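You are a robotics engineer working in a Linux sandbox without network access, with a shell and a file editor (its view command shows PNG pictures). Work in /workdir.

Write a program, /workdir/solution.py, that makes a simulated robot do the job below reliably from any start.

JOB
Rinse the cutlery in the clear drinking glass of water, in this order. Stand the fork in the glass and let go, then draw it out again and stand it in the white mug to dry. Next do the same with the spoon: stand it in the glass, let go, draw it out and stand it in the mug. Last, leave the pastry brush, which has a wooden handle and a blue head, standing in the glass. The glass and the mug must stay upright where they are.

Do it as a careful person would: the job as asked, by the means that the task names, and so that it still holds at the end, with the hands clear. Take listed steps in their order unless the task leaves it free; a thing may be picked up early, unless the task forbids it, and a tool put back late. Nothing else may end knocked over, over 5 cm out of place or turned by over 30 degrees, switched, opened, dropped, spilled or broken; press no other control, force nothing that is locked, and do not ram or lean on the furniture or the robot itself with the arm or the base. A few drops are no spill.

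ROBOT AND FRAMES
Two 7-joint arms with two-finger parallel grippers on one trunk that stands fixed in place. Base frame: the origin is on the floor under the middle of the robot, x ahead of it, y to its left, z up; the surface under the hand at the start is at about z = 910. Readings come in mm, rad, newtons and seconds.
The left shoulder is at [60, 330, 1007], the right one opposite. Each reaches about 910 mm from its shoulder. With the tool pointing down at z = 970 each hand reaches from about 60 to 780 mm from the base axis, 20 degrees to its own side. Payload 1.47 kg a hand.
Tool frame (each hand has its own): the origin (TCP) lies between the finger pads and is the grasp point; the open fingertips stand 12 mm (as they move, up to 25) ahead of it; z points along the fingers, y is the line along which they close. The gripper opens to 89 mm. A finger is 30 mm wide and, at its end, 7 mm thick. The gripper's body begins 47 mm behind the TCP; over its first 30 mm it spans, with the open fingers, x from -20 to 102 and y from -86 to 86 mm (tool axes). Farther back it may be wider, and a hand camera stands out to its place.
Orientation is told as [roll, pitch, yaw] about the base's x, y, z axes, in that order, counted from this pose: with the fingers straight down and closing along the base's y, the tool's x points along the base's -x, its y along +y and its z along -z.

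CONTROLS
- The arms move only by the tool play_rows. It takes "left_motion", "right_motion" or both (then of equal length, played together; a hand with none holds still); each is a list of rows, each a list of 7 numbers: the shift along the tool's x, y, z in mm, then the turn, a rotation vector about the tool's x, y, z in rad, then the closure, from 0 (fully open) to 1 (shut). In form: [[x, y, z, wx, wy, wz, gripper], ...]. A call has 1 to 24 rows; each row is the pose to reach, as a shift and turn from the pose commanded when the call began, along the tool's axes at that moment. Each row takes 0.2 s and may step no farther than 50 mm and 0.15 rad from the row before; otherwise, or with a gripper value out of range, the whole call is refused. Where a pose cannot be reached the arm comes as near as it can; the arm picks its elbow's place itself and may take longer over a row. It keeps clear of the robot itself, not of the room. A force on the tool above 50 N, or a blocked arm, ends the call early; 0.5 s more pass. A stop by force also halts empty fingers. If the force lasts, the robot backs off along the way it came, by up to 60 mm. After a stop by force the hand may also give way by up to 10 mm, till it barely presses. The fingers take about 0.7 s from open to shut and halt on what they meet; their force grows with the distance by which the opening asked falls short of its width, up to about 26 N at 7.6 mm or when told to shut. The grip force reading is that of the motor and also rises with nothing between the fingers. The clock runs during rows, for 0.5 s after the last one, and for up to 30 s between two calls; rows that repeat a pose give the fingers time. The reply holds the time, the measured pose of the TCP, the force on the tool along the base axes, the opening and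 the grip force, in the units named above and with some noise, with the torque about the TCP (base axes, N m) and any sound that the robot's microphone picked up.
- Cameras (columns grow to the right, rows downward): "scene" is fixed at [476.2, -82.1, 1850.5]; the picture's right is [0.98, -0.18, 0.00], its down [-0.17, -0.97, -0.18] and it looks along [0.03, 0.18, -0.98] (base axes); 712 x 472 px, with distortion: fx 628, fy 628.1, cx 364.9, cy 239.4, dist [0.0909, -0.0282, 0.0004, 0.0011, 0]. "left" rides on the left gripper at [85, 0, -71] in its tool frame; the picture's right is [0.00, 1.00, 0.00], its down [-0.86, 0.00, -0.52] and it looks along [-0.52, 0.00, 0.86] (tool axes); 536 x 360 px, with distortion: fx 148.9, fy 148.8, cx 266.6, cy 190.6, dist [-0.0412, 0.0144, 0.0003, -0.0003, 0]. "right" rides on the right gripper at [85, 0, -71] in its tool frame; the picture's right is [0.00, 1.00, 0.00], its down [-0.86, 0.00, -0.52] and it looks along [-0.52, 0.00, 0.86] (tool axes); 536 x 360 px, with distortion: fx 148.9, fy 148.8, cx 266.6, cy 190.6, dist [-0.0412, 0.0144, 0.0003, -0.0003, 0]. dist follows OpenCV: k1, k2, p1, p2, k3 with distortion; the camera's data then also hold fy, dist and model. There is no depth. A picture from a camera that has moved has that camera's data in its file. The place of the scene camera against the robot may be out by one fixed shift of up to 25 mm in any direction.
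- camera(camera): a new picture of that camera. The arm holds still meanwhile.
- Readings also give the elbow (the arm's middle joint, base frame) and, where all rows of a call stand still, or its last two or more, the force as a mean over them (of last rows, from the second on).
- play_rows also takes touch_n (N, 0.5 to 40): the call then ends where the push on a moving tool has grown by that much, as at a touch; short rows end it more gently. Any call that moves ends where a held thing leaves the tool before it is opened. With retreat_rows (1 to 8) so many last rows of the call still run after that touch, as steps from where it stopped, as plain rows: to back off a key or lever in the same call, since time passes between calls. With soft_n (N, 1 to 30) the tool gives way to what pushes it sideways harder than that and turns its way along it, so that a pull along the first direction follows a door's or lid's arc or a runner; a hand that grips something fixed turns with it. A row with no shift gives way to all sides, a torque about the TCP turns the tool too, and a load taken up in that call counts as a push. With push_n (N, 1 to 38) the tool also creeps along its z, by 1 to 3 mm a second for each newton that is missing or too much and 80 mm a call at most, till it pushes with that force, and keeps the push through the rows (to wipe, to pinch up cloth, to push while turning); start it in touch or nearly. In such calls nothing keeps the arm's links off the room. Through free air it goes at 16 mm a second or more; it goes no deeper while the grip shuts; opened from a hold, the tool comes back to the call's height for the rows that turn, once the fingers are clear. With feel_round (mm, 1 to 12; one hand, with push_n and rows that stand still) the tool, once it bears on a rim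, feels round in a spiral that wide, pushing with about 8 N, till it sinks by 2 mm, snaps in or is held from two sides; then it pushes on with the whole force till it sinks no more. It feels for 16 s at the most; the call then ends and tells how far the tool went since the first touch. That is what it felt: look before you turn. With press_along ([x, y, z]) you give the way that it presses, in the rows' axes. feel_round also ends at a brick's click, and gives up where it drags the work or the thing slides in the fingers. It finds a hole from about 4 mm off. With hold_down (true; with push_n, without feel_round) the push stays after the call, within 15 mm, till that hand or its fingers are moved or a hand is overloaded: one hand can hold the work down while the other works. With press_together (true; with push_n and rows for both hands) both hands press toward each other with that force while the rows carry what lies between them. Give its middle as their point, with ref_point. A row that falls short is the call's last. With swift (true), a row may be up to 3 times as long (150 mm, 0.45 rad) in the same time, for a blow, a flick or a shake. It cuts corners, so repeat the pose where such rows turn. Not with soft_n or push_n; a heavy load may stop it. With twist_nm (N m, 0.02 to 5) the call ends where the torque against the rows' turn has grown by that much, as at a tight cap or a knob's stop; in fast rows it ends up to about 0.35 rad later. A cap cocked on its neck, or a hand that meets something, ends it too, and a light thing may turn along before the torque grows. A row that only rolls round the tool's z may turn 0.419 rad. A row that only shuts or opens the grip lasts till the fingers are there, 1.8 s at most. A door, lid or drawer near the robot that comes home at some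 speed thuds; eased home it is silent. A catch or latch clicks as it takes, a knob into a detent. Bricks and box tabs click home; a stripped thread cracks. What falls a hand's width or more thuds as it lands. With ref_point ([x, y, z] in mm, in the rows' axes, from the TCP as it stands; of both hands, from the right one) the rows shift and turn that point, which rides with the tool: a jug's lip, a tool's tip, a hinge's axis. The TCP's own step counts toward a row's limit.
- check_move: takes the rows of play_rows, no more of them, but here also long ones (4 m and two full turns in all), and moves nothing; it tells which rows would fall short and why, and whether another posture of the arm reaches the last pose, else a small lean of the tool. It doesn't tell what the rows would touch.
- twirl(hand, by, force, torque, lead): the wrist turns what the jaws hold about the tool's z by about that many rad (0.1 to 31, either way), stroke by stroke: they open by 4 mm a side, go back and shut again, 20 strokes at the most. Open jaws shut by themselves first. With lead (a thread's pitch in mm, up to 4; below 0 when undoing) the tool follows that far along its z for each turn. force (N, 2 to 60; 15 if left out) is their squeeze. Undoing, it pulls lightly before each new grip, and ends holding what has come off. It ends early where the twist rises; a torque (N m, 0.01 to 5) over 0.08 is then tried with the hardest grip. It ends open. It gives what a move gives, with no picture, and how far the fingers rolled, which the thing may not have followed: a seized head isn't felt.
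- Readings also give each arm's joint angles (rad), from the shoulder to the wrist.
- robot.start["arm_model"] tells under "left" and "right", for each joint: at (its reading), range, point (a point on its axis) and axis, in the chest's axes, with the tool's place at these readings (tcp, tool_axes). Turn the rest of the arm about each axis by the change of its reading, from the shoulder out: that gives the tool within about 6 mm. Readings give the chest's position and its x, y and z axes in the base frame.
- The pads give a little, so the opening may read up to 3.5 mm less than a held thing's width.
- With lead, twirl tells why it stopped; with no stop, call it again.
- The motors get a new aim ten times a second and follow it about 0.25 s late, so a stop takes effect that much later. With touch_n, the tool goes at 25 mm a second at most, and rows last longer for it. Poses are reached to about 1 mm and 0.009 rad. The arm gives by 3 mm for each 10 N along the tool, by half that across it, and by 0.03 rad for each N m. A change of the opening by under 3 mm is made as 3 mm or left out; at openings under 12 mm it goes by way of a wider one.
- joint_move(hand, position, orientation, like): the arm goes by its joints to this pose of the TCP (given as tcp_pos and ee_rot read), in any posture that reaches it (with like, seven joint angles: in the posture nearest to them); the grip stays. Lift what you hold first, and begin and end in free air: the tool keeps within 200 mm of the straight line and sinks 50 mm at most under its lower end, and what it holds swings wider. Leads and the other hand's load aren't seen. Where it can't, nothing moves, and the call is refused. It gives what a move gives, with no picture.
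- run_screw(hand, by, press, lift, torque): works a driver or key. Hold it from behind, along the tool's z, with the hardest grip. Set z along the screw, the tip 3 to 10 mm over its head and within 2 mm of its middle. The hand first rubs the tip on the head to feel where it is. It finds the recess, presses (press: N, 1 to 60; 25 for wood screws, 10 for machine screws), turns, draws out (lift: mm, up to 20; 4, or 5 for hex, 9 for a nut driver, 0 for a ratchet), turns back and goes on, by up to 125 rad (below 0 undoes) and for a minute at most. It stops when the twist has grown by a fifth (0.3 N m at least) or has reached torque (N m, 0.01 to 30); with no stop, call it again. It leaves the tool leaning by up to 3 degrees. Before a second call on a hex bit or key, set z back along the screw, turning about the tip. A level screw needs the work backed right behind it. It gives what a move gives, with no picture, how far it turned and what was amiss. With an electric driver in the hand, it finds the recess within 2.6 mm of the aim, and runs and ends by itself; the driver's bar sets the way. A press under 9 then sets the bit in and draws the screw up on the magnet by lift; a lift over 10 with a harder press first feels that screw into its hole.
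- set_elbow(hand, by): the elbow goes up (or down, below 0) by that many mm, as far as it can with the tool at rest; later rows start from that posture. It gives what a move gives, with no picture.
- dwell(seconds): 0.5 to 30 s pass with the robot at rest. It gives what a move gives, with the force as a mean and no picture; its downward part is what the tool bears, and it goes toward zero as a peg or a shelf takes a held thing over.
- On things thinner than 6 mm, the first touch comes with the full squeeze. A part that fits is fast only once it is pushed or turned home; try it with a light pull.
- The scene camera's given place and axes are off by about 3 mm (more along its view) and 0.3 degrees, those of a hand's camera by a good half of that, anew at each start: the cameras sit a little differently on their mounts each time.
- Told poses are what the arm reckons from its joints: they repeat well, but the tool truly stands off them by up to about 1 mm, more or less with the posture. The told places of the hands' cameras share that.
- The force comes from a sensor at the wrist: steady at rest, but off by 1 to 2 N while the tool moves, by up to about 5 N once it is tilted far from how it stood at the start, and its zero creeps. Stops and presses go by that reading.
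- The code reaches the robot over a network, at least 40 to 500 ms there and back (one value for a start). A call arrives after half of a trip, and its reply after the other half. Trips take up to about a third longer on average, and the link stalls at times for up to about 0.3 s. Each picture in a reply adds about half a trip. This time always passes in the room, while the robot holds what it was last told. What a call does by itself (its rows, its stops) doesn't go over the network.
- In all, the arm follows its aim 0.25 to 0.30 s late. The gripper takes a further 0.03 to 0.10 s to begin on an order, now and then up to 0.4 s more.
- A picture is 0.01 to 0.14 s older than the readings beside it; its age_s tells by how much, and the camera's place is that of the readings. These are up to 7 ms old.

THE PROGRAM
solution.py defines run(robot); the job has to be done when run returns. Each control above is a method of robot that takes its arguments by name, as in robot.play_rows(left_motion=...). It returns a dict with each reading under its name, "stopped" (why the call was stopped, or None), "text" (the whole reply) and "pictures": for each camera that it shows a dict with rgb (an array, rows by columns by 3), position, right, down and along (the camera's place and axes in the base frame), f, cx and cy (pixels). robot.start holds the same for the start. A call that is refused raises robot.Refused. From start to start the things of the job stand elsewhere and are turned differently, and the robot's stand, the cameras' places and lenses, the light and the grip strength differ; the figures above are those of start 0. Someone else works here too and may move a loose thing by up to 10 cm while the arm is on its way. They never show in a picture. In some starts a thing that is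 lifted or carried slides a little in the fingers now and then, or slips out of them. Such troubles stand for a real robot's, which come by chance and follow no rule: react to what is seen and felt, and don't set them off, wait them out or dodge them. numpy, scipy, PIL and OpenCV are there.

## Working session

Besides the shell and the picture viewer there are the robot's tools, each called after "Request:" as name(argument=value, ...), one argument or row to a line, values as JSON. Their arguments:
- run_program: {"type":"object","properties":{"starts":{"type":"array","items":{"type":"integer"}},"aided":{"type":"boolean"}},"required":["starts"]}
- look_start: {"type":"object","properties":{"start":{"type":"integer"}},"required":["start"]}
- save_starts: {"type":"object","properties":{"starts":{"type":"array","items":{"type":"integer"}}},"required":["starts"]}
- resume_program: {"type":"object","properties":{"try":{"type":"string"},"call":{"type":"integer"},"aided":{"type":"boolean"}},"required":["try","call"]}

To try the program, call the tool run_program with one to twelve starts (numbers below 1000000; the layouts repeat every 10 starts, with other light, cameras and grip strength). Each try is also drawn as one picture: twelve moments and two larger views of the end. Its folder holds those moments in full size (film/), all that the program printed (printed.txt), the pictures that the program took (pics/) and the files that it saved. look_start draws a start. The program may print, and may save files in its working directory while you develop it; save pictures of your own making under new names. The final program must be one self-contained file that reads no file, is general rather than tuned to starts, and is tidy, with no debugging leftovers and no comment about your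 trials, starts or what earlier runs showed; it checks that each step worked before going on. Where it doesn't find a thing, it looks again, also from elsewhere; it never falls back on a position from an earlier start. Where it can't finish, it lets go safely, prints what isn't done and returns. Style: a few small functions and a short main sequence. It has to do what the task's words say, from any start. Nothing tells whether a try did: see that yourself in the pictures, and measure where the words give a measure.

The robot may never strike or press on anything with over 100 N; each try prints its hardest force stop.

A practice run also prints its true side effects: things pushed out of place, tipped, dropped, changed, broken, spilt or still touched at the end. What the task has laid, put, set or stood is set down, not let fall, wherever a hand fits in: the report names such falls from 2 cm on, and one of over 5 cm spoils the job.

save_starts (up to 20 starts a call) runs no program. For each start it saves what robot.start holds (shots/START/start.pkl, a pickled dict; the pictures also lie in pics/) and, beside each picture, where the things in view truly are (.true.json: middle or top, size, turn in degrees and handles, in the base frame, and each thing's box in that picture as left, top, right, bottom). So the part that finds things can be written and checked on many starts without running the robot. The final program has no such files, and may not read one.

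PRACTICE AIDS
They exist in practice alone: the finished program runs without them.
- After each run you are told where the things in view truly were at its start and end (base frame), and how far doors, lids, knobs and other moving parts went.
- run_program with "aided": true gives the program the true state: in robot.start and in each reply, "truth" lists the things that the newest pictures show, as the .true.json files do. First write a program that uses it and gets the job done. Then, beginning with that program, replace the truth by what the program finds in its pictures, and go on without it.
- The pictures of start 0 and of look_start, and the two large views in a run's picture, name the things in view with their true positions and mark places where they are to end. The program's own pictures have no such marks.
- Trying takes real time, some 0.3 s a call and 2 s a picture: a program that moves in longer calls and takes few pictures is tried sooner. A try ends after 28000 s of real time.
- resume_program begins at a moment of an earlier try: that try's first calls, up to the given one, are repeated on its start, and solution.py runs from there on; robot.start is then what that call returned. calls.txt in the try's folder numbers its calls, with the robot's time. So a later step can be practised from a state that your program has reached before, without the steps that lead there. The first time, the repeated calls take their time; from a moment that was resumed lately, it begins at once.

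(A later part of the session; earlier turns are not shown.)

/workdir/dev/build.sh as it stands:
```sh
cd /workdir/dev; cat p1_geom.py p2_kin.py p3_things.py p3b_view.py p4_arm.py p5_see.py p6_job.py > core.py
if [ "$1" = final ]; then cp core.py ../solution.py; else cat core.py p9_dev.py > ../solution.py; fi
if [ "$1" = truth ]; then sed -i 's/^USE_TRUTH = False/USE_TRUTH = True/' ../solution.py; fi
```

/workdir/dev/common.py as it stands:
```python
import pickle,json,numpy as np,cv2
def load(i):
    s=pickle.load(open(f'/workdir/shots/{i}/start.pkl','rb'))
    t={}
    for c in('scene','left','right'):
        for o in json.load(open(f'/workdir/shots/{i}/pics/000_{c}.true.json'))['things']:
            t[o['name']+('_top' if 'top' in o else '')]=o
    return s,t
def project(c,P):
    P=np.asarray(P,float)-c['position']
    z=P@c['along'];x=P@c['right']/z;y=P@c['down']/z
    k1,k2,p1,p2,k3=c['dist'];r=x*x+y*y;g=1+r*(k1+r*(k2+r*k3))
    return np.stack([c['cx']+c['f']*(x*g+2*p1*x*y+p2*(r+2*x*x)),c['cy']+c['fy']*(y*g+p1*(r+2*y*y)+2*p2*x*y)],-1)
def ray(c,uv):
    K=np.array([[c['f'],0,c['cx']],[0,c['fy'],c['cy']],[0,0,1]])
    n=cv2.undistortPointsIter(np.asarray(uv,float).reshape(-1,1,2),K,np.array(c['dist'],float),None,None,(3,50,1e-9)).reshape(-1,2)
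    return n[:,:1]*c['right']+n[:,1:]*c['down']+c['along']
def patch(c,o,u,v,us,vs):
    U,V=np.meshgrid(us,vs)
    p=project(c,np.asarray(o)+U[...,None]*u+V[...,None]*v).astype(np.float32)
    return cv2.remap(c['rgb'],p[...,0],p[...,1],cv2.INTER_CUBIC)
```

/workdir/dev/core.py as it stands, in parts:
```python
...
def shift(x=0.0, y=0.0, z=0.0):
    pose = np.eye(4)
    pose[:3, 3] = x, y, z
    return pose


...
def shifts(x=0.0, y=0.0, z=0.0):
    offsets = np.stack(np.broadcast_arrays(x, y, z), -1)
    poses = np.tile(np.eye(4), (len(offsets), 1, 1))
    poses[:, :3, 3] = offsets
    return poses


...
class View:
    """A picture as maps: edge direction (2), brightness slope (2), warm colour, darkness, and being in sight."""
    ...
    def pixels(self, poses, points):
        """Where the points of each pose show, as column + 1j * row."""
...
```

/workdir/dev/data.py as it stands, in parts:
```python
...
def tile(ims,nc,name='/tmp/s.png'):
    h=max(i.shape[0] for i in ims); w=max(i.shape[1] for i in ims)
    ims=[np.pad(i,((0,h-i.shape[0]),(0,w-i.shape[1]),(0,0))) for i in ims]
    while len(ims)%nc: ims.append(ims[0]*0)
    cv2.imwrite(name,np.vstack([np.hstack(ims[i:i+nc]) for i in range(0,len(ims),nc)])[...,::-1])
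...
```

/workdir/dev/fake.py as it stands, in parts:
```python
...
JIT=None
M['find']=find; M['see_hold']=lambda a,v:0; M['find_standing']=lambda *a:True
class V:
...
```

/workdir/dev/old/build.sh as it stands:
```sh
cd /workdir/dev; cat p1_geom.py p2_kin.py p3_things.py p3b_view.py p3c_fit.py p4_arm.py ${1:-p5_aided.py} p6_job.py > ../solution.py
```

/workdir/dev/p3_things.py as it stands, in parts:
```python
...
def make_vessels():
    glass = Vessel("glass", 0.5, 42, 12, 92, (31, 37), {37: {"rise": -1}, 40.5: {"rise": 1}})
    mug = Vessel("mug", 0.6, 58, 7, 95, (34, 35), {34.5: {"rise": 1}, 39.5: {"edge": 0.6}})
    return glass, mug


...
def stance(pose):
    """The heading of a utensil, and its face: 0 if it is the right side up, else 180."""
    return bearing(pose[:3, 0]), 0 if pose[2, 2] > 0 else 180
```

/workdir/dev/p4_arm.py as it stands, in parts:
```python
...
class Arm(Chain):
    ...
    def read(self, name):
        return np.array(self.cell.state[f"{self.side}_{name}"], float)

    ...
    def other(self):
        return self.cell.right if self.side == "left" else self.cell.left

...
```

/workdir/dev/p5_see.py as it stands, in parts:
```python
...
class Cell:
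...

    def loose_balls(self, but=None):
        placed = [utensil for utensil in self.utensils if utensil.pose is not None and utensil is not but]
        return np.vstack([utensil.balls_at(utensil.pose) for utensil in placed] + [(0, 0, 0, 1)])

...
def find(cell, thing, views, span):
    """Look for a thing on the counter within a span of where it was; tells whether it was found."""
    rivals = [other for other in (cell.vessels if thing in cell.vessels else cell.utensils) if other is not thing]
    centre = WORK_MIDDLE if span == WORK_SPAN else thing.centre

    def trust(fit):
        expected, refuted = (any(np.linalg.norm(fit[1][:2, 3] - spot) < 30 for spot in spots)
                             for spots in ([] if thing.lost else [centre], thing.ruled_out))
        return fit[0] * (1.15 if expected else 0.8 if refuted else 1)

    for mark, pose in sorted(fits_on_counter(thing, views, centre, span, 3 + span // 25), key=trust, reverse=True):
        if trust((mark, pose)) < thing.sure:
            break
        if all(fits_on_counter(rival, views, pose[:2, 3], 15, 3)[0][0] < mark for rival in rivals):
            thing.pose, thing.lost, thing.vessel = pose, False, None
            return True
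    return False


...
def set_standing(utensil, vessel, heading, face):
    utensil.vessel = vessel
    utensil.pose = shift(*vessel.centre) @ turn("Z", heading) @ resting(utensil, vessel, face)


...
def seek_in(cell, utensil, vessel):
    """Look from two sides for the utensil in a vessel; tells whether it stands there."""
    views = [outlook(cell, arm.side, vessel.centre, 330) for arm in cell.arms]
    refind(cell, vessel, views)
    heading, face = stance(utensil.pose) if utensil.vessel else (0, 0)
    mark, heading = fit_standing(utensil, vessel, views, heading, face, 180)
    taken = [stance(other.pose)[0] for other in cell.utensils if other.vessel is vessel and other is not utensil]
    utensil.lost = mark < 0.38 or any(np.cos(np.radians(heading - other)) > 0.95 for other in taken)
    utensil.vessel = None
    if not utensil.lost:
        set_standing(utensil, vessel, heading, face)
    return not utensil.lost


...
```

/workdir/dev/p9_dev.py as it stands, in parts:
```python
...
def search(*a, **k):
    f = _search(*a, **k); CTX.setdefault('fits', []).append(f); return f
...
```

```bash
cd /workdir/dev; cat > ed.py <<'E'
def sub(f,a,b,n=1):
    s=open(f).read(); assert s.count(a)>=1,(f,a); open(f,'w').write(s.replace(a,b) if n==0 else s.replace(a,b,n))
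def block(f,a,b,new):
    s=open(f).read(); i=s.index(a); j=s.index(b,i) if b else len(s); open(f,'w').write(s[:i]+new+s[j:])
E
python - <<'E'
from ed import *
sub('p5_see.py','''pose, False, None
''','''pose, False, None
            for utensil in cell.standing_in(thing):
                set_standing(utensil, thing, *stance(utensil.pose))
''')
sub('p5_see.py','''    def loose_balls(''','''    def standing_in(self, vessel):
        return [utensil for utensil in self.utensils if utensil.vessel is vessel]

    def loose_balls(''')
sub('p5_see.py','for other in cell.utensils if other.vessel is vessel and other is not utensil]','for other in cell.standing_in(vessel) if other is not utensil]')
sub('fake.py',"M['find_standing']=lambda *a:True","M['fit_standing']=lambda *a:(1,a[3])")
E
sh build.sh; python fake.py 0 1 2 3 4 5 6 7 8 9
```

```text
== start 0
calls 274 cpu 13.9 no route 0
== start 1
calls 282 cpu 14.0 no route 0
== start 2
calls 289 cpu 11.5 no route 2
== start 3
calls 289 cpu 15.3 no route 1
== start 4
calls 289 cpu 12.6 no route 2
== start 5
calls 298 cpu 15.3 no route 2
== start 6
calls 309 cpu 13.7 no route 2
== start 7
calls 295 cpu 13.4 no route 1
== start 8
calls 292 cpu 13.8 no route 2
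== start 9
calls 277 cpu 13.7 no route 1
```

Request:
run_program(
  starts=[40,41,42,43,44,45,46,47,48,49],
  aided=true,
)

```text
start 40: the program ran to its end; ended at 1416 s after 882 calls; force stops 0; side effects: none; picture: runs/014_start40/film.png
truly, at the start (base frame, mm): fork middle [658.0, 54.0, 921.0], turned -171.0 degrees; tumbler top [635.0, 186.0, 922.0], turned -119.0 degrees; mug top [820.0, 17.0, 917.0], turned -78.0 degrees; spoon middle [478.0, 136.0, 919.0], turned -63.0 degrees; pastry brush middle [480.0, -100.0, 916.0], turned -45.0 degrees; dish cloth middle [525.0, -318.0, 914.0], its own corners [[405.0, -213.0, 916.0], [420.0, -438.0, 913.0], [646.0, -419.0, 913.0], [630.0, -205.0, 913.0]], 99% lying open; tumbler middle [635.0, 186.0, 956.0], turned -119.0 degrees; kettle switch middle [683.0, -304.0, 948.0], turned to 0.0 degrees (shut 0.0, open 14.0); top sink unit drawer middle [624.0, -228.0, 787.0], slid to 0.0 (shut 0.0, open 475.0)
truly, at the end (base frame, mm): fork middle [794.0, 10.0, 998.0], turned 18.0 degrees; tumbler top [635.0, 186.0, 922.0], turned -119.0 degrees; spoon middle [510.0, 118.0, 919.0], turned -91.0 degrees; pastry brush middle [480.0, -100.0, 916.0], turned -45.0 degrees; dish cloth middle [525.0, -318.0, 914.0], its own corners [[405.0, -213.0, 916.0], [420.0, -438.0, 913.0], [646.0, -419.0, 913.0], [630.0, -205.0, 913.0]], 99% lying open; tumbler middle [635.0, 186.0, 956.0], turned -119.0 degrees; kettle switch middle [683.0, -304.0, 948.0], turned to 0.0 degrees (shut 0.0, open 14.0)
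truly, parts that move: kettle switch turns from 0 (shut) to 14 (open) degrees: 0 at the start, 0 to 0 on the way, 0 at the end; top sink unit drawer slides from 0 (shut) to 475 (open) mm: 0 at the start, 0 to 0 on the way, 0 at the end; kettle lid turns from 0 (shut) to 82 (open) degrees: -0 at the start, -0 to -0 on the way, -0 at the end; second sink unit drawer slides from 0 (shut) to 475 (open) mm: 0 at the start, 0 to 0 on the way, 0 at the end; tap spout turns from 0 (shut) to 60 (open) degrees: 0 at the start, 0 to 0 on the way, 0 at the end; tap lever turns from 0 (shut) to 40 (open) degrees: 0 at the start, 0 to 0 on the way, 0 at the end
the glass is not where it was
the glass is not where it was
the glass is not where it was
the glass is not where it was
the right hand missed the spoon
the glass is not where it was
the mug is not where it was
the mug is not where it was
the mug is not where it was
the mug is not where it was
the mug is not where it was
the mug is not where it was
the mug is not to be seen
the mug is not to be seen
the mug is not to be seen
the mug is not where it was
the mug is not where it was
not done: spoon into mug
not done: pastry brush into glass

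start 41: the program ran to its end; ended at 489 s after 302 calls; force stops 0; side effects: none; picture: runs/014_start41/film.png
truly, at the start (base frame, mm): fork middle [483.0, 56.0, 921.0], turned -94.0 degrees; tumbler top [558.0, 123.0, 922.0], turned -97.0 degrees; mug top [579.0, -134.0, 917.0], turned 18.0 degrees; spoon middle [390.0, 50.0, 919.0], turned -78.0 degrees; pastry brush middle [430.0, -150.0, 916.0], turned -45.0 degrees; tumbler middle [558.0, 123.0, 956.0], turned -97.0 degrees; mug middle [596.0, -129.0, 957.0], turned 18.0 degrees; dish cloth middle [475.0, -368.0, 914.0], its own corners [[355.0, -263.0, 916.0], [370.0, -488.0, 913.0], [596.0, -469.0, 913.0], [580.0, -255.0, 913.0]], 99% lying open; kettle switch middle [633.0, -354.0, 948.0], turned to 0.0 degrees (shut 0.0, open 14.0); kettle lid middle [743.0, -358.0, 1125.0], turned to -0.0 degrees (shut 0.0, open 82.0)
truly, at the end (base frame, mm): fork middle [555.0, -120.0, 999.0], turned -16.0 degrees; mug top [579.0, -134.0, 917.0], turned 18.0 degrees; spoon middle [577.0, -108.0, 993.0], turned -80.0 degrees; pastry brush middle [541.0, 155.0, 1010.0], turned -60.0 degrees; dish cloth middle [475.0, -368.0, 914.0], its own corners [[355.0, -263.0, 916.0], [370.0, -488.0, 913.0], [596.0, -469.0, 913.0], [580.0, -255.0, 913.0]], 99% lying open; kettle switch middle [633.0, -354.0, 948.0], turned to 0.0 degrees (shut 0.0, open 14.0); tumbler middle [558.0, 123.0, 956.0], turned -97.0 degrees; mug middle [596.0, -129.0, 957.0], turned 18.0 degrees; kettle lid middle [743.0, -358.0, 1125.0], turned to -0.0 degrees (shut 0.0, open 82.0)
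truly, parts that move: kettle switch turns from 0 (shut) to 14 (open) degrees: 0 at the start, 0 to 0 on the way, 0 at the end; kettle lid turns from 0 (shut) to 82 (open) degrees: -0 at the start, -0 to -0 on the way, -0 at the end; top sink unit drawer slides from 0 (shut) to 475 (open) mm: 0 at the start, 0 to 0 on the way, 0 at the end; tap lever turns from 0 (shut) to 40 (open) degrees: 0 at the start, 0 to 0 on the way, 0 at the end; tap spout turns from 0 (shut) to 60 (open) degrees: 0 at the start, 0 to 0 on the way, 0 at the end; second sink unit drawer slides from 0 (shut) to 475 (open) mm: 0 at the start, 0 to 0 on the way, 0 at the end

start 42: the program ran to its end; ended at 481 s after 297 calls; force stops 0; side effects: none; picture: runs/014_start42/film.png
truly, at the start (base frame, mm): fork middle [514.0, 184.0, 921.0], turned 55.0 degrees; tumbler top [672.0, 132.0, 922.0], turned -114.0 degrees; mug top [619.0, -39.0, 917.0], turned 116.0 degrees; spoon middle [400.0, 140.0, 919.0], turned -90.0 degrees; pastry brush middle [413.0, -59.0, 916.0], turned 11.0 degrees; dish cloth middle [475.0, -268.0, 914.0], its own corners [[355.0, -163.0, 916.0], [370.0, -388.0, 913.0], [596.0, -369.0, 913.0], [580.0, -154.0, 913.0]], 99% lying open; mug middle [611.0, -23.0, 957.0], turned 116.0 degrees; kettle switch middle [633.0, -254.0, 948.0], turned to 0.0 degrees (shut 0.0, open 14.0); tumbler middle [672.0, 132.0, 956.0], turned -114.0 degrees; kettle lid middle [743.0, -258.0, 1125.0], turned to -0.0 degrees (shut 0.0, open 82.0); top sink unit drawer middle [575.0, -178.0, 787.0], slid to 0.0 (shut 0.0, open 475.0); kettle middle [728.0, -282.0, 1024.0], turned -120.0 degrees
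truly, at the end (base frame, mm): fork middle [593.0, -46.0, 998.0], turned 19.0 degrees; tumbler top [672.0, 132.0, 922.0], turned -114.0 degrees; mug top [619.0, -39.0, 917.0], turned 116.0 degrees; spoon middle [400.0, 140.0, 919.0], turned -90.0 degrees; pastry brush middle [413.0, -59.0, 916.0], turned 11.0 degrees; dish cloth middle [475.0, -268.0, 914.0], its own corners [[355.0, -163.0, 916.0], [370.0, -388.0, 913.0], [596.0, -369.0, 913.0], [580.0, -154.0, 913.0]], 99% lying open; kettle switch middle [633.0, -254.0, 948.0], turned to 0.0 degrees (shut 0.0, open 14.0); kettle lid middle [743.0, -258.0, 1125.0], turned to -0.0 degrees (shut 0.0, open 82.0)
truly, parts that move: kettle switch turns from 0 (shut) to 14 (open) degrees: 0 at the start, 0 to 0 on the way, 0 at the end; kettle lid turns from 0 (shut) to 82 (open) degrees: -0 at the start, -0 to -0 on the way, -0 at the end; top sink unit drawer slides from 0 (shut) to 475 (open) mm: 0 at the start, 0 to 0 on the way, 0 at the end; tap spout turns from 0 (shut) to 60 (open) degrees: 0 at the start, 0 to 0 on the way, 0 at the end; tap lever turns from 0 (shut) to 40 (open) degrees: 0 at the start, 0 to 0 on the way, 0 at the end
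the fork slipped out
the fork does not show in the mug
the fork is out of reach
the fork is out of reach
the fork is not where it was
the fork is not where it was
the fork is out of reach
the fork is out of reach
the right arm has no clear way
the right arm has no clear way
the right arm has no clear way
the right arm has no clear way
not done: fork into mug
not done: spoon into glass
not done: spoon into mug
not done: pastry brush into glass

start 43: the program ran to its end; ended at 799 s after 557 calls; force stops 0; side effects: none; picture: runs/014_start43/film.png
truly, at the start (base frame, mm): fork middle [527.0, 226.0, 922.0], turned -140.0 degrees; tumbler top [862.0, 98.0, 922.0], turned 116.0 degrees; spoon middle [390.0, 245.0, 919.0], turned -78.0 degrees; pastry brush middle [400.0, -72.0, 916.0], turned 30.0 degrees; dish cloth middle [475.0, -268.0, 914.0], its own corners [[355.0, -163.0, 916.0], [370.0, -388.0, 913.0], [596.0, -369.0, 913.0], [580.0, -154.0, 913.0]], 99% lying open; mug middle [600.0, -39.0, 957.0], turned -55.0 degrees; kettle switch middle [633.0, -254.0, 948.0], turned to 0.0 degrees (shut 0.0, open 14.0); kettle lid middle [743.0, -258.0, 1125.0], turned to -0.0 degrees (shut 0.0, open 82.0); kettle middle [728.0, -282.0, 1024.0], turned -120.0 degrees; top sink unit drawer middle [575.0, -178.0, 787.0], slid to 0.0 (shut 0.0, open 475.0)
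truly, at the end (base frame, mm): fork middle [561.0, -20.0, 1001.0], turned 9.0 degrees; mug top [590.0, -24.0, 917.0], turned -55.0 degrees; spoon middle [581.0, 1.0, 993.0], turned -70.0 degrees; pastry brush middle [828.0, 107.0, 1010.0], turned -15.0 degrees; dish cloth middle [475.0, -268.0, 914.0], its own corners [[355.0, -163.0, 916.0], [370.0, -388.0, 913.0], [596.0, -369.0, 913.0], [580.0, -154.0, 913.0]], 99% lying open; kettle switch middle [633.0, -254.0, 948.0], turned to 0.0 degrees (shut 0.0, open 14.0)
truly, parts that move: kettle switch turns from 0 (shut) to 14 (open) degrees: 0 at the start, 0 to 0 on the way, 0 at the end; kettle lid turns from 0 (shut) to 82 (open) degrees: -0 at the start, -0 to -0 on the way, -0 at the end; top sink unit drawer slides from 0 (shut) to 475 (open) mm: 0 at the start, 0 to 0 on the way, 0 at the end; tap lever turns from 0 (shut) to 40 (open) degrees: 0 at the start, 0 to 0 on the way, 0 at the end; tap spout turns from 0 (shut) to 60 (open) degrees: 0 at the start, 0 to 0 on the way, 0 at the end; second sink unit drawer slides from 0 (shut) to 475 (open) mm: 0 at the start, 0 to 0 on the way, 0 at the end
the glass is not where it was
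the glass is not where it was
the glass is not where it was
the glass is not where it was
the glass is not where it was
the glass is not where it was
the pastry brush did not come down on the floor of the glass

start 44: the program ran to its end; ended at 684 s after 404 calls; force stops 0; side effects: none; picture: runs/014_start44/film.png
truly, at the start (base frame, mm): fork middle [447.0, 174.0, 921.0], turned 64.0 degrees; tumbler top [683.0, 142.0, 922.0], turned -24.0 degrees; mug top [578.0, -37.0, 917.0], turned 63.0 degrees; spoon middle [300.0, 155.0, 919.0], turned 89.0 degrees; pastry brush middle [365.0, -63.0, 916.0], turned -33.0 degrees; dish cloth middle [425.0, -268.0, 914.0], its own corners [[305.0, -163.0, 916.0], [320.0, -388.0, 913.0], [546.0, -369.0, 913.0], [530.0, -155.0, 913.0]], 99% lying open; mug middle [586.0, -21.0, 957.0], turned 63.0 degrees; kettle switch middle [583.0, -254.0, 948.0], turned to 0.0 degrees (shut 0.0, open 14.0); kettle lid middle [693.0, -258.0, 1125.0], turned to -0.0 degrees (shut 0.0, open 82.0); kettle middle [678.0, -282.0, 1024.0], turned -120.0 degrees; top sink unit drawer middle [524.0, -178.0, 787.0], slid to 0.0 (shut 0.0, open 475.0); tumbler middle [683.0, 142.0, 956.0], turned -24.0 degrees; kettle base middle [694.0, -255.0, 921.0], turned -120.0 degrees
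truly, at the end (base frame, mm): fork middle [549.0, -30.0, 1000.0], turned 2.0 degrees; mug top [577.0, -37.0, 917.0], turned 62.0 degrees; spoon middle [577.0, -10.0, 993.0], turned -79.0 degrees; pastry brush middle [656.0, 166.0, 1010.0], turned -41.0 degrees; dish cloth middle [425.0, -268.0, 914.0], its own corners [[305.0, -163.0, 916.0], [320.0, -388.0, 913.0], [546.0, -369.0, 913.0], [530.0, -155.0, 913.0]], 99% lying open; kettle switch middle [583.0, -254.0, 948.0], turned to 0.0 degrees (shut 0.0, open 14.0); kettle lid middle [693.0, -258.0, 1125.0], turned to -0.0 degrees (shut 0.0, open 82.0); kettle middle [678.0, -282.0, 1024.0], turned -120.0 degrees
truly, parts that move: kettle switch turns from 0 (shut) to 14 (open) degrees: 0 at the start, 0 to 0 on the way, 0 at the end; kettle lid turns from 0 (shut) to 82 (open) degrees: -0 at the start, -0 to -0 on the way, -0 at the end; top sink unit drawer slides from 0 (shut) to 475 (open) mm: 0 at the start, 0 to 0 on the way, 0 at the end; tap spout turns from 0 (shut) to 60 (open) degrees: 0 at the start, 0 to 0 on the way, 0 at the end; tap lever turns from 0 (shut) to 40 (open) degrees: 0 at the start, 0 to 0 on the way, 0 at the end; second sink unit drawer slides from 0 (shut) to 475 (open) mm: 0 at the start, 0 to 0 on the way, 0 at the end
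the mug is not where it was
the mug is not where it was
the spoon does not show well in the right hand
the spoon does not show well in the right hand
the mug is not where it was

start 45: the program ran to its end; ended at 622 s after 399 calls; force stops 0; side effects: none; picture: runs/014_start45/film.png
truly, at the start (base frame, mm): fork middle [611.0, 218.0, 921.0], turned 26.0 degrees; tumbler top [759.0, -8.0, 922.0], turned 146.0 degrees; mug top [627.0, 40.0, 917.0], turned 92.0 degrees; spoon middle [413.0, 216.0, 920.0], turned -133.0 degrees; pastry brush middle [436.0, 4.0, 916.0], turned -1.0 degrees; dish cloth middle [475.0, -268.0, 914.0], its own corners [[355.0, -163.0, 916.0], [370.0, -388.0, 913.0], [596.0, -369.0, 913.0], [580.0, -155.0, 913.0]], 99% lying open; mug middle [626.0, 58.0, 957.0], turned 92.0 degrees; kettle switch middle [633.0, -254.0, 948.0], turned to 0.0 degrees (shut 0.0, open 14.0); kettle lid middle [743.0, -258.0, 1125.0], turned to -0.0 degrees (shut 0.0, open 82.0); top sink unit drawer middle [574.0, -178.0, 787.0], slid to 0.0 (shut 0.0, open 475.0); kettle middle [728.0, -282.0, 1024.0], turned -120.0 degrees; tumbler middle [759.0, -8.0, 956.0], turned 146.0 degrees
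truly, at the end (base frame, mm): fork middle [599.0, 46.0, 1000.0], turned 5.0 degrees; spoon middle [619.0, 65.0, 993.0], turned -69.0 degrees; pastry brush middle [742.0, 23.0, 1010.0], turned -61.0 degrees; dish cloth middle [475.0, -268.0, 914.0], its own corners [[355.0, -163.0, 916.0], [370.0, -388.0, 913.0], [596.0, -369.0, 913.0], [580.0, -155.0, 913.0]], 99% lying open; kettle switch middle [633.0, -254.0, 948.0], turned to 0.0 degrees (shut 0.0, open 14.0); kettle lid middle [743.0, -258.0, 1125.0], turned to -0.0 degrees (shut 0.0, open 82.0)
truly, parts that move: kettle switch turns from 0 (shut) to 14 (open) degrees: 0 at the start, 0 to 0 on the way, 0 at the end; kettle lid turns from 0 (shut) to 82 (open) degrees: -0 at the start, -0 to -0 on the way, -0 at the end; top sink unit drawer slides from 0 (shut) to 475 (open) mm: 0 at the start, 0 to 0 on the way, 0 at the end; tap lever turns from 0 (shut) to 40 (open) degrees: 0 at the start, 0 to 0 on the way, 0 at the end; tap spout turns from 0 (shut) to 60 (open) degrees: 0 at the start, 0 to 0 on the way, 0 at the end
the right hand missed the fork
the fork is not where it was
the fork is not where it was
the spoon does not show in the glass

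start 46: the program ran to its end; ended at 1492 s after 974 calls; force stops 0; side effects: spoon on the floor; spoon was dropped, not set down; picture: runs/014_start46/film.png
truly, at the start (base frame, mm): fork middle [500.0, 111.0, 921.0], turned -68.0 degrees; tumbler top [818.0, 139.0, 922.0], turned 16.0 degrees; spoon middle [360.0, 169.0, 919.0], turned 81.0 degrees; pastry brush middle [432.0, -57.0, 916.0], turned 175.0 degrees; dish cloth middle [475.0, -318.0, 914.0], its own corners [[355.0, -213.0, 916.0], [370.0, -438.0, 913.0], [596.0, -419.0, 913.0], [580.0, -204.0, 913.0]], 99% lying open; kettle lid middle [743.0, -308.0, 1125.0], turned to -0.0 degrees (shut 0.0, open 82.0); kettle switch middle [633.0, -304.0, 948.0], turned to 0.0 degrees (shut 0.0, open 14.0); mug middle [709.0, -99.0, 957.0], turned -104.0 degrees
truly, at the end (base frame, mm): fork middle [687.0, -82.0, 998.0], turned 0.0 degrees; tumbler top [818.0, 139.0, 922.0], turned 16.0 degrees; spoon middle [327.0, 818.0, 10.0], turned -64.0 degrees; pastry brush middle [432.0, -57.0, 916.0], turned 175.0 degrees; dish cloth middle [475.0, -318.0, 914.0], its own corners [[355.0, -213.0, 916.0], [370.0, -438.0, 913.0], [596.0, -419.0, 913.0], [580.0, -204.0, 913.0]], 99% lying open; kettle switch middle [633.0, -304.0, 948.0], turned to 0.0 degrees (shut 0.0, open 14.0); kettle lid middle [743.0, -308.0, 1125.0], turned to -0.0 degrees (shut 0.0, open 82.0)
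truly, parts that move: kettle lid turns from 0 (shut) to 82 (open) degrees: -0 at the start, -0 to -0 on the way, -0 at the end; kettle switch turns from 0 (shut) to 14 (open) degrees: 0 at the start, 0 to 0 on the way, 0 at the end; top sink unit drawer slides from 0 (shut) to 475 (open) mm: 0 at the start, 0 to 0 on the way, 0 at the end; tap spout turns from 0 (shut) to 60 (open) degrees: 0 at the start, 0 to 0 on the way, 0 at the end; tap lever turns from 0 (shut) to 40 (open) degrees: 0 at the start, 0 to 0 on the way, 0 at the end; second sink unit drawer slides from 0 (shut) to 475 (open) mm: 0 at the start, 0 to 0 on the way, 0 at the end
the glass is not where it was
the glass is not where it was
the glass is not where it was
the spoon slipped out
the glass is not where it was
the glass is not where it was
the spoon does not show well in the left hand
the spoon has slid in the fingers
the spoon did not come down on the floor of the glass
the mug is not where it was
the mug is not where it was
the mug is not where it was
the mug is not where it was
the mug is not where it was
the mug is not where it was
the mug is not where it was
the mug is not where it was
the spoon slipped out
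the spoon is not to be seen
the spoon is not to be seen
not done: spoon into mug
not done: pastry brush into glass

start 47: the program ran to its end; ended at 834 s after 481 calls; force stops 0; side effects: none; picture: runs/014_start47/film.png
truly, at the start (base frame, mm): fork middle [489.0, 170.0, 921.0], turned -91.0 degrees; tumbler top [809.0, 189.0, 922.0], turned 136.0 degrees; mug top [771.0, -18.0, 917.0], turned 65.0 degrees; spoon middle [365.0, 106.0, 919.0], turned 74.0 degrees; pastry brush middle [523.0, -45.0, 916.0], turned 169.0 degrees; dish cloth middle [475.0, -268.0, 914.0], its own corners [[355.0, -163.0, 916.0], [370.0, -388.0, 913.0], [596.0, -369.0, 913.0], [580.0, -155.0, 913.0]], 99% lying open; kettle switch middle [633.0, -254.0, 948.0], turned to 0.0 degrees (shut 0.0, open 14.0); kettle lid middle [743.0, -258.0, 1125.0], turned to -0.0 degrees (shut 0.0, open 82.0); kettle middle [728.0, -282.0, 1024.0], turned -120.0 degrees; top sink unit drawer middle [574.0, -178.0, 787.0], slid to 0.0 (shut 0.0, open 475.0)
truly, at the end (base frame, mm): fork middle [742.0, -13.0, 999.0], turned 4.0 degrees; spoon middle [753.0, 2.0, 993.0], turned -49.0 degrees; pastry brush middle [773.0, 182.0, 1010.0], turned 10.0 degrees; dish cloth middle [475.0, -268.0, 914.0], its own corners [[355.0, -163.0, 916.0], [370.0, -388.0, 913.0], [596.0, -369.0, 913.0], [580.0, -155.0, 913.0]], 99% lying open; kettle switch middle [633.0, -254.0, 948.0], turned to 0.0 degrees (shut 0.0, open 14.0); kettle lid middle [743.0, -258.0, 1125.0], turned to -0.0 degrees (shut 0.0, open 82.0)
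truly, parts that move: kettle switch turns from 0 (shut) to 14 (open) degrees: 0 at the start, 0 to 0 on the way, 0 at the end; kettle lid turns from 0 (shut) to 82 (open) degrees: -0 at the start, -0 to -0 on the way, -0 at the end; top sink unit drawer slides from 0 (shut) to 475 (open) mm: 0 at the start, 0 to 0 on the way, 0 at the end; tap spout turns from 0 (shut) to 60 (open) degrees: 0 at the start, 0 to 0 on the way, 0 at the end; tap lever turns from 0 (shut) to 40 (open) degrees: 0 at the start, 0 to 0 on the way, 0 at the end; left wall cupboard door turns from 0 (shut) to 108 (open) degrees: 0 at the start, 0 to 0 on the way, 0 at the end
the spoon has slid in the fingers
the mug is not where it was
the mug is not where it was
the spoon does not show in the mug
the pastry brush did not come down on the floor of the glass

start 48: the program ran to its end; ended at 492 s after 318 calls; force stops 0; side effects: none; picture: runs/014_start48/film.png
truly, at the start (base frame, mm): fork middle [629.0, 144.0, 921.0], turned -177.0 degrees; tumbler top [821.0, 144.0, 922.0], turned 133.0 degrees; mug top [755.0, -57.0, 917.0], turned 174.0 degrees; spoon middle [467.0, 23.0, 919.0], turned -160.0 degrees; pastry brush middle [518.0, -99.0, 916.0], turned -157.0 degrees; dish cloth middle [525.0, -318.0, 914.0], its own corners [[405.0, -213.0, 916.0], [420.0, -438.0, 913.0], [646.0, -419.0, 913.0], [630.0, -205.0, 913.0]], 99% lying open
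truly, at the end (base frame, mm): fork middle [729.0, -48.0, 1000.0], turned -9.0 degrees; mug top [755.0, -58.0, 917.0], turned 173.0 degrees; spoon middle [746.0, -35.0, 994.0], turned -70.0 degrees; pastry brush middle [792.0, 164.0, 1010.0], turned -31.0 degrees; dish cloth middle [525.0, -318.0, 914.0], its own corners [[405.0, -213.0, 916.0], [420.0, -438.0, 913.0], [646.0, -419.0, 913.0], [630.0, -205.0, 913.0]], 99% lying open; kettle switch middle [683.0, -304.0, 948.0], turned to 0.0 degrees (shut 0.0, open 14.0)
truly, parts that move: kettle switch turns from 0 (shut) to 14 (open) degrees: 0 at the start, 0 to 0 on the way, 0 at the end; top sink unit drawer slides from 0 (shut) to 475 (open) mm: 0 at the start, 0 to 0 on the way, 0 at the end; tap lever turns from 0 (shut) to 40 (open) degrees: 0 at the start, 0 to 0 on the way, 0 at the end; kettle lid turns from 0 (shut) to 82 (open) degrees: -0 at the start, -0 to -0 on the way, -0 at the end; tap spout turns from 0 (shut) to 60 (open) degrees: 0 at the start, 0 to 0 on the way, 0 at the end

start 49: the program ran to its end; ended at 1736 s after 906 calls; force stops 0; side effects: none; picture: runs/014_start49/film.png
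truly, at the start (base frame, mm): fork middle [491.0, 150.0, 921.0], turned 98.0 degrees; tumbler top [635.0, 173.0, 922.0], turned 131.0 degrees; mug top [800.0, -76.0, 917.0], turned 89.0 degrees; spoon middle [407.0, 167.0, 919.0], turned 99.0 degrees; pastry brush middle [515.0, -31.0, 916.0], turned 147.0 degrees; dish cloth middle [475.0, -268.0, 914.0], its own corners [[355.0, -163.0, 916.0], [370.0, -388.0, 913.0], [596.0, -369.0, 913.0], [580.0, -154.0, 913.0]], 99% lying open; kettle switch middle [633.0, -254.0, 948.0], turned to 0.0 degrees (shut 0.0, open 14.0); tumbler middle [635.0, 173.0, 956.0], turned 131.0 degrees; kettle lid middle [743.0, -258.0, 1125.0], turned to -0.0 degrees (shut 0.0, open 82.0)
truly, at the end (base frame, mm): fork middle [771.0, -75.0, 998.0], turned 0.0 degrees; mug top [797.0, -78.0, 917.0], turned 85.0 degrees; spoon middle [440.0, -17.0, 923.0], turned -96.0 degrees; pastry brush middle [515.0, -31.0, 916.0], turned 147.0 degrees; dish cloth middle [475.0, -268.0, 914.0], its own corners [[355.0, -163.0, 916.0], [370.0, -388.0, 913.0], [596.0, -369.0, 913.0], [580.0, -154.0, 913.0]], 99% lying open; kettle switch middle [633.0, -254.0, 948.0], turned to 0.0 degrees (shut 0.0, open 14.0); tumbler middle [635.0, 173.0, 956.0], turned 131.0 degrees; kettle lid middle [743.0, -258.0, 1125.0], turned to -0.0 degrees (shut 0.0, open 82.0)
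truly, parts that move: kettle switch turns from 0 (shut) to 14 (open) degrees: 0 at the start, 0 to 0 on the way, 0 at the end; kettle lid turns from 0 (shut) to 82 (open) degrees: -0 at the start, -0 to -0 on the way, -0 at the end; top sink unit drawer slides from 0 (shut) to 475 (open) mm: 0 at the start, 0 to 0 on the way, 0 at the end; second sink unit drawer slides from 0 (shut) to 475 (open) mm: 0 at the start, 0 to 0 on the way, 0 at the end; tap spout turns from 0 (shut) to 60 (open) degrees: 0 at the start, 0 to 0 on the way, 0 at the end; tap lever turns from 0 (shut) to 40 (open) degrees: 0 at the start, 0 to 0 on the way, 0 at the end
the glass is not where it was
the glass is not where it was
the glass is not where it was
the glass is not where it was
the glass is not where it was
the glass is not where it was
the glass is not where it was
the mug is not where it was
the fork did not come down on the floor of the mug
the glass is not where it was
the glass is not where it was
the glass is not where it was
the glass is not where it was
the spoon did not come down on the floor of the glass
the spoon did not come down on the floor of the glass
the spoon has slid in the fingers
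the glass is not where it was
the glass is not where it was
the glass is not where it was
the spoon did not come down on the floor of the glass
not done: spoon into glass
not done: spoon into mug
not done: pastry brush into glass
```

```bash
cd /workdir/runs; for d in 014_start4*; do echo $d $(grep -E "find (glass|mug) \[[0-9]+, " $d/debug.txt | awk '{print substr($2,1,1) $3 substr($6,1,1) ":" $8}' | tr -d '[,'); done; grep -h "SWING" 014*/debug.txt | head -20
```

```text
014_start40 g10T:0.47 g12F:0.40 g16T:0.52 g18F:0.38 g24T:0.48 g26F:0.41 g30T:0.46 g32F:0.40 g36T:0.54 g38T:0.47 g40T:0.46 m43T:0.53 m45T:0.67 m47T:0.68 g55T:0.49 g57F:0.41 g62T:0.50 g64T:0.50 g66T:0.45 m69F:0.48 m74F:0.45 m79F:0.42 m85F:0.28 m90F:0.47 m96F:0.51 m119F:0.47 m127F:0.48
014_start41 g10T:0.60 g12T:0.60 g14T:0.55 m17T:0.63 m19T:0.55 m21T:0.74 g28T:0.58 g30T:0.57 g32T:0.49 m35T:0.56 m37T:0.58 m39T:0.68 g45T:0.54 g47T:0.52 g49T:0.54
014_start42 g11T:0.61 g13T:0.70 g15T:0.69 m18T:0.62 m20T:0.53 m22T:0.72 m24T:0.74
014_start43 g10T:0.50 g12T:0.54 g14T:0.52 m17T:0.69 m19T:0.61 m21T:0.79 g28F:0.35 g33F:0.34 g39T:0.44 g41T:0.63 g43T:0.54 m46T:0.59 m48T:0.65 m50T:0.72 g57F:0.40 g62F:0.41 g66F:0.40 g70F:0.43 g74T:0.48 g77T:0.45 g79T:0.53 g81T:0.50
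014_start44 g9T:0.52 g11T:0.73 g13T:0.65 m16T:0.55 m18F:0.50 m22T:0.57 m24F:0.51 m28T:0.57 m30T:0.55 m32T:0.74 g42T:0.52 g44T:0.73 g46T:0.65 m49F:0.48 m53T:0.52 m55T:0.54 m57T:0.72 g63T:0.48 g65T:0.64 g67T:0.60
014_start45 g17T:0.56 g19T:0.66 g21T:0.64 m24T:0.61 m26T:0.65 m28T:0.78 g34T:0.55 g36T:0.63 g38T:0.67 g40T:0.79 m43T:0.57 m45T:0.61 m47T:0.72 g53T:0.48 g55T:0.61 g57T:0.58
014_start46 g9T:0.45 g11F:0.42 g15T:0.46 g17T:0.45 g19F:0.36 m24T:0.57 m26T:0.61 m28T:0.69 g34F:0.29 g43F:0.39 g47F:0.34 g54T:0.47 g57T:0.49 g60T:0.52 g62T:0.61 g64T:0.48 m67F:0.45 m75F:0.50 m80F:0.40 m85F:0.43 m89F:0.50 m96F:0.48 m100F:0.49 m108F:0.43 g118T:0.52 m120T:0.69 g127T:0.46 m129T:0.66
014_start47 g10T:0.58 g12T:0.53 g14T:0.56 m17T:0.56 m19T:0.61 m21T:0.77 g28T:0.57 g30T:0.51 g32T:0.48 m35T:0.55 m38F:0.46 m43T:0.53 m45F:0.47 m51T:0.53 m53T:0.54 m55T:0.72 m57T:0.71 g64T:0.49 g67T:0.45 g69T:0.51 g71T:0.60
014_start48 g10T:0.64 g12T:0.63 g14T:0.54 m17T:0.61 m19T:0.63 m21T:0.73 g28T:0.63 g30T:0.72 g32T:0.52 m35T:0.58 m37T:0.61 m39T:0.67 g46T:0.56 g48T:0.59 g50T:0.56
014_start49 g10T:0.58 g12F:0.43 g20T:0.59 g22F:0.38 g28T:0.57 g30F:0.37 g35T:0.57 g37F:0.34 g43T:0.61 g45F:0.39 g50T:0.56 g52F:0.36 g58T:0.55 g60F:0.33 g65T:0.54 g67T:0.49 g69T:0.50 m72F:0.51 m77T:0.56 m80T:0.55 m82T:0.61 m84T:0.76 g90T:0.57 g92F:0.41 g96T:0.55 g98F:0.39 g103T:0.58 g105F:0.34 g110T:0.59 g112F:0.38 g118T:0.65 g121T:0.58 g124T:0.60 g127T:0.48 g129F:0.42 g133T:0.54 g135F:0.40 g139T:0.52 g141F:0.36 g145T:0.44
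    SWING OFF right [ 0.38  0.06  0.16  1.67 -0.71  0.83  0.77] [ 0.63  0.06 -0.09  1.67 -0.7   0.82  0.76]
    SWING OFF right [ 0.81  0.06 -0.05  1.46 -0.58  1.29  1.1 ] [ 0.54  0.06  0.24  1.45 -0.6   1.3   1.11]
    SWING OFF right [ 0.01  0.02  0.32  1.92 -0.63  0.07  0.95] [-0.3   0.02  0.64  1.92 -0.65  0.08  0.97]
    SWING OFF left [ 1.05 -0.03 -0.05  1.79 -0.94  0.86  1.28] [ 0.74 -0.04  0.26  1.8  -0.92  0.84  1.27]
    SWING OFF left [ 0.97  0.02  0.09  1.53 -0.77  1.4   1.41] [ 0.7   0.02  0.36  1.53 -0.78  1.4   1.4 ]
    SWING OFF right [ 0.88  0.    0.31  1.47 -1.36  2.14  2.32] [ 0.58 -0.    0.6   1.48 -1.36  2.13  2.32]
    SWING OFF right [ 0.92  0.01  0.24  1.75 -1.45  1.89  2.32] [ 0.58  0.02  0.59  1.74 -1.46  1.9   2.33]
    SWING OFF right [ 0.97  0.02  0.18  2.03 -1.55  1.64  2.32] [ 0.57  0.03  0.59  2.02 -1.56  1.66  2.33]
    SWING FAILED right [ 1.02  0.03  0.12  2.3  -1.64  1.4   2.33] [ 0.56  0.03  0.58  2.3  -1.66  1.41  2.33]
    SWING OFF right [ 1.13 -0.01 -0.09  1.84 -1.05  1.15  2.9 ] [ 0.84 -0.    0.2   1.83 -1.04  1.15  2.9 ]
    SWING OFF right [-0.97 -0.47  1.3   2.25 -0.1  -0.23  0.37] [-0.96 -0.44  1.35  2.24  0.17 -0.23  0.11]
    SWING OFF left [-0.34  0.02  0.29  2.11  1.57  1.69 -2.22] [-0.07  0.02  0.02  2.12  1.57  1.7  -2.22]
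    SWING FAILED left [-0.64  0.01  0.53  2.35  1.94  1.78 -2.5 ] [-0.07  0.02  0.02  2.12  1.57  1.7  -2.22]
    SWING OFF left [ 0.64  0.05  0.14  1.6  -0.44  0.81  0.36] [ 0.39  0.05  0.4   1.6  -0.46  0.81  0.36]
    SWING FAILED right [-0.06 -0.72  0.48  2.62  0.17  2.38 -0.89] [-0.17 -0.8   0.21  2.41  0.26  2.   -0.97]
    SWING OFF right [ 0.44  0.03  0.25  1.67 -0.02  0.74 -0.04] [ 0.73  0.03 -0.05  1.68 -0.01  0.73 -0.05]
    SWING OFF right [ 0.26 -0.    0.38  1.62  0.15  0.91 -0.32] [ 0.7  -0.   -0.07  1.63  0.14  0.91 -0.31]
    SWING OFF left [-0.13  0.05  0.47  1.79 -0.74  0.45  0.86] [ 0.12  0.04  0.21  1.79 -0.7   0.44  0.84]
    SWING FAILED left [ 0.11  0.29  0.16  1.46  1.04  0.95 -1.43] [-0.05  0.06  0.38  1.69  0.84  0.81 -0.86]
    SWING FAILED left [ 0.11  0.29  0.16  1.46  1.04  0.95 -1.43] [ 0.02  0.16  0.11  1.65  1.09  1.18 -1.74]
```

```bash
cd /workdir/dev; cat > v6.py <<'E'
from data import *
import sys
def vw(l): return View(l['picture'],l['arms'])
V={v.name:v for v in make_vessels()}
def tv(l,n):
    k={'glass':'tumbler','mug':'mug'}[n]; t=l['truth']
    return np.array(t[k+'_top']['top'][:2]) if k+'_top' in t else np.array(t[k]['centre'][:2])
ims=[]
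for spec in sys.argv[2:]:
    st,name,n=spec.split(':'); n=int(n); L=pickle.load(open('/workdir/runs/%s_start%s/log.pkl'%(sys.argv[1],st),'rb')); ves=V[name]
    for k in (n,n+1):
        v=vw(L[k]); P=shift(*tv(L[k],name),910); px=v.pixels(P[None],ves.rings[:60,:3])[0]; c=px.mean(); r=45
        x0=int(np.clip(c.real-r,0,536-2*r)); y0=int(np.clip(c.imag-r,0,360-2*r))
        im=L[k]['picture']['rgb'].astype(float); im=im*(150/np.median(im[y0:y0+2*r,x0:x0+2*r])); im[...,2]+=60*(1-v.maps[0][...,6])
        im=cv2.resize(np.uint8(im.clip(0,255))[y0:y0+2*r,x0:x0+2*r],None,fx=3.5,fy=3.5,interpolation=cv2.INTER_CUBIC)
        for p in px[::5]: cv2.circle(im,(int((p.real-x0+.5)*3.5),int((p.imag-y0+.5)*3.5)),1,(255,0,0),-1)
        g=search(ves.outline,[v],lambda x,y:shifts(x,y,0)@P,(7,7),(4,4),seeds=2)[0]
        cv2.putText(im,'%s %d %s %.2f %s'%(st,k,L[k]['camera'][0],g[0],(g[1]-P)[:2,3].round(0)),(3,14),0,.5,(255,255,0),1); ims.append(im)
tile(ims,6)
E
python v6.py 014 40:glass:12 40:mug:69 40:mug:85 43:glass:28 43:glass:57 44:mug:18 46:glass:34 46:glass:19 46:mug:80 49:glass:37 47:mug:38 41:glass:14
```

```text
(no output)
```

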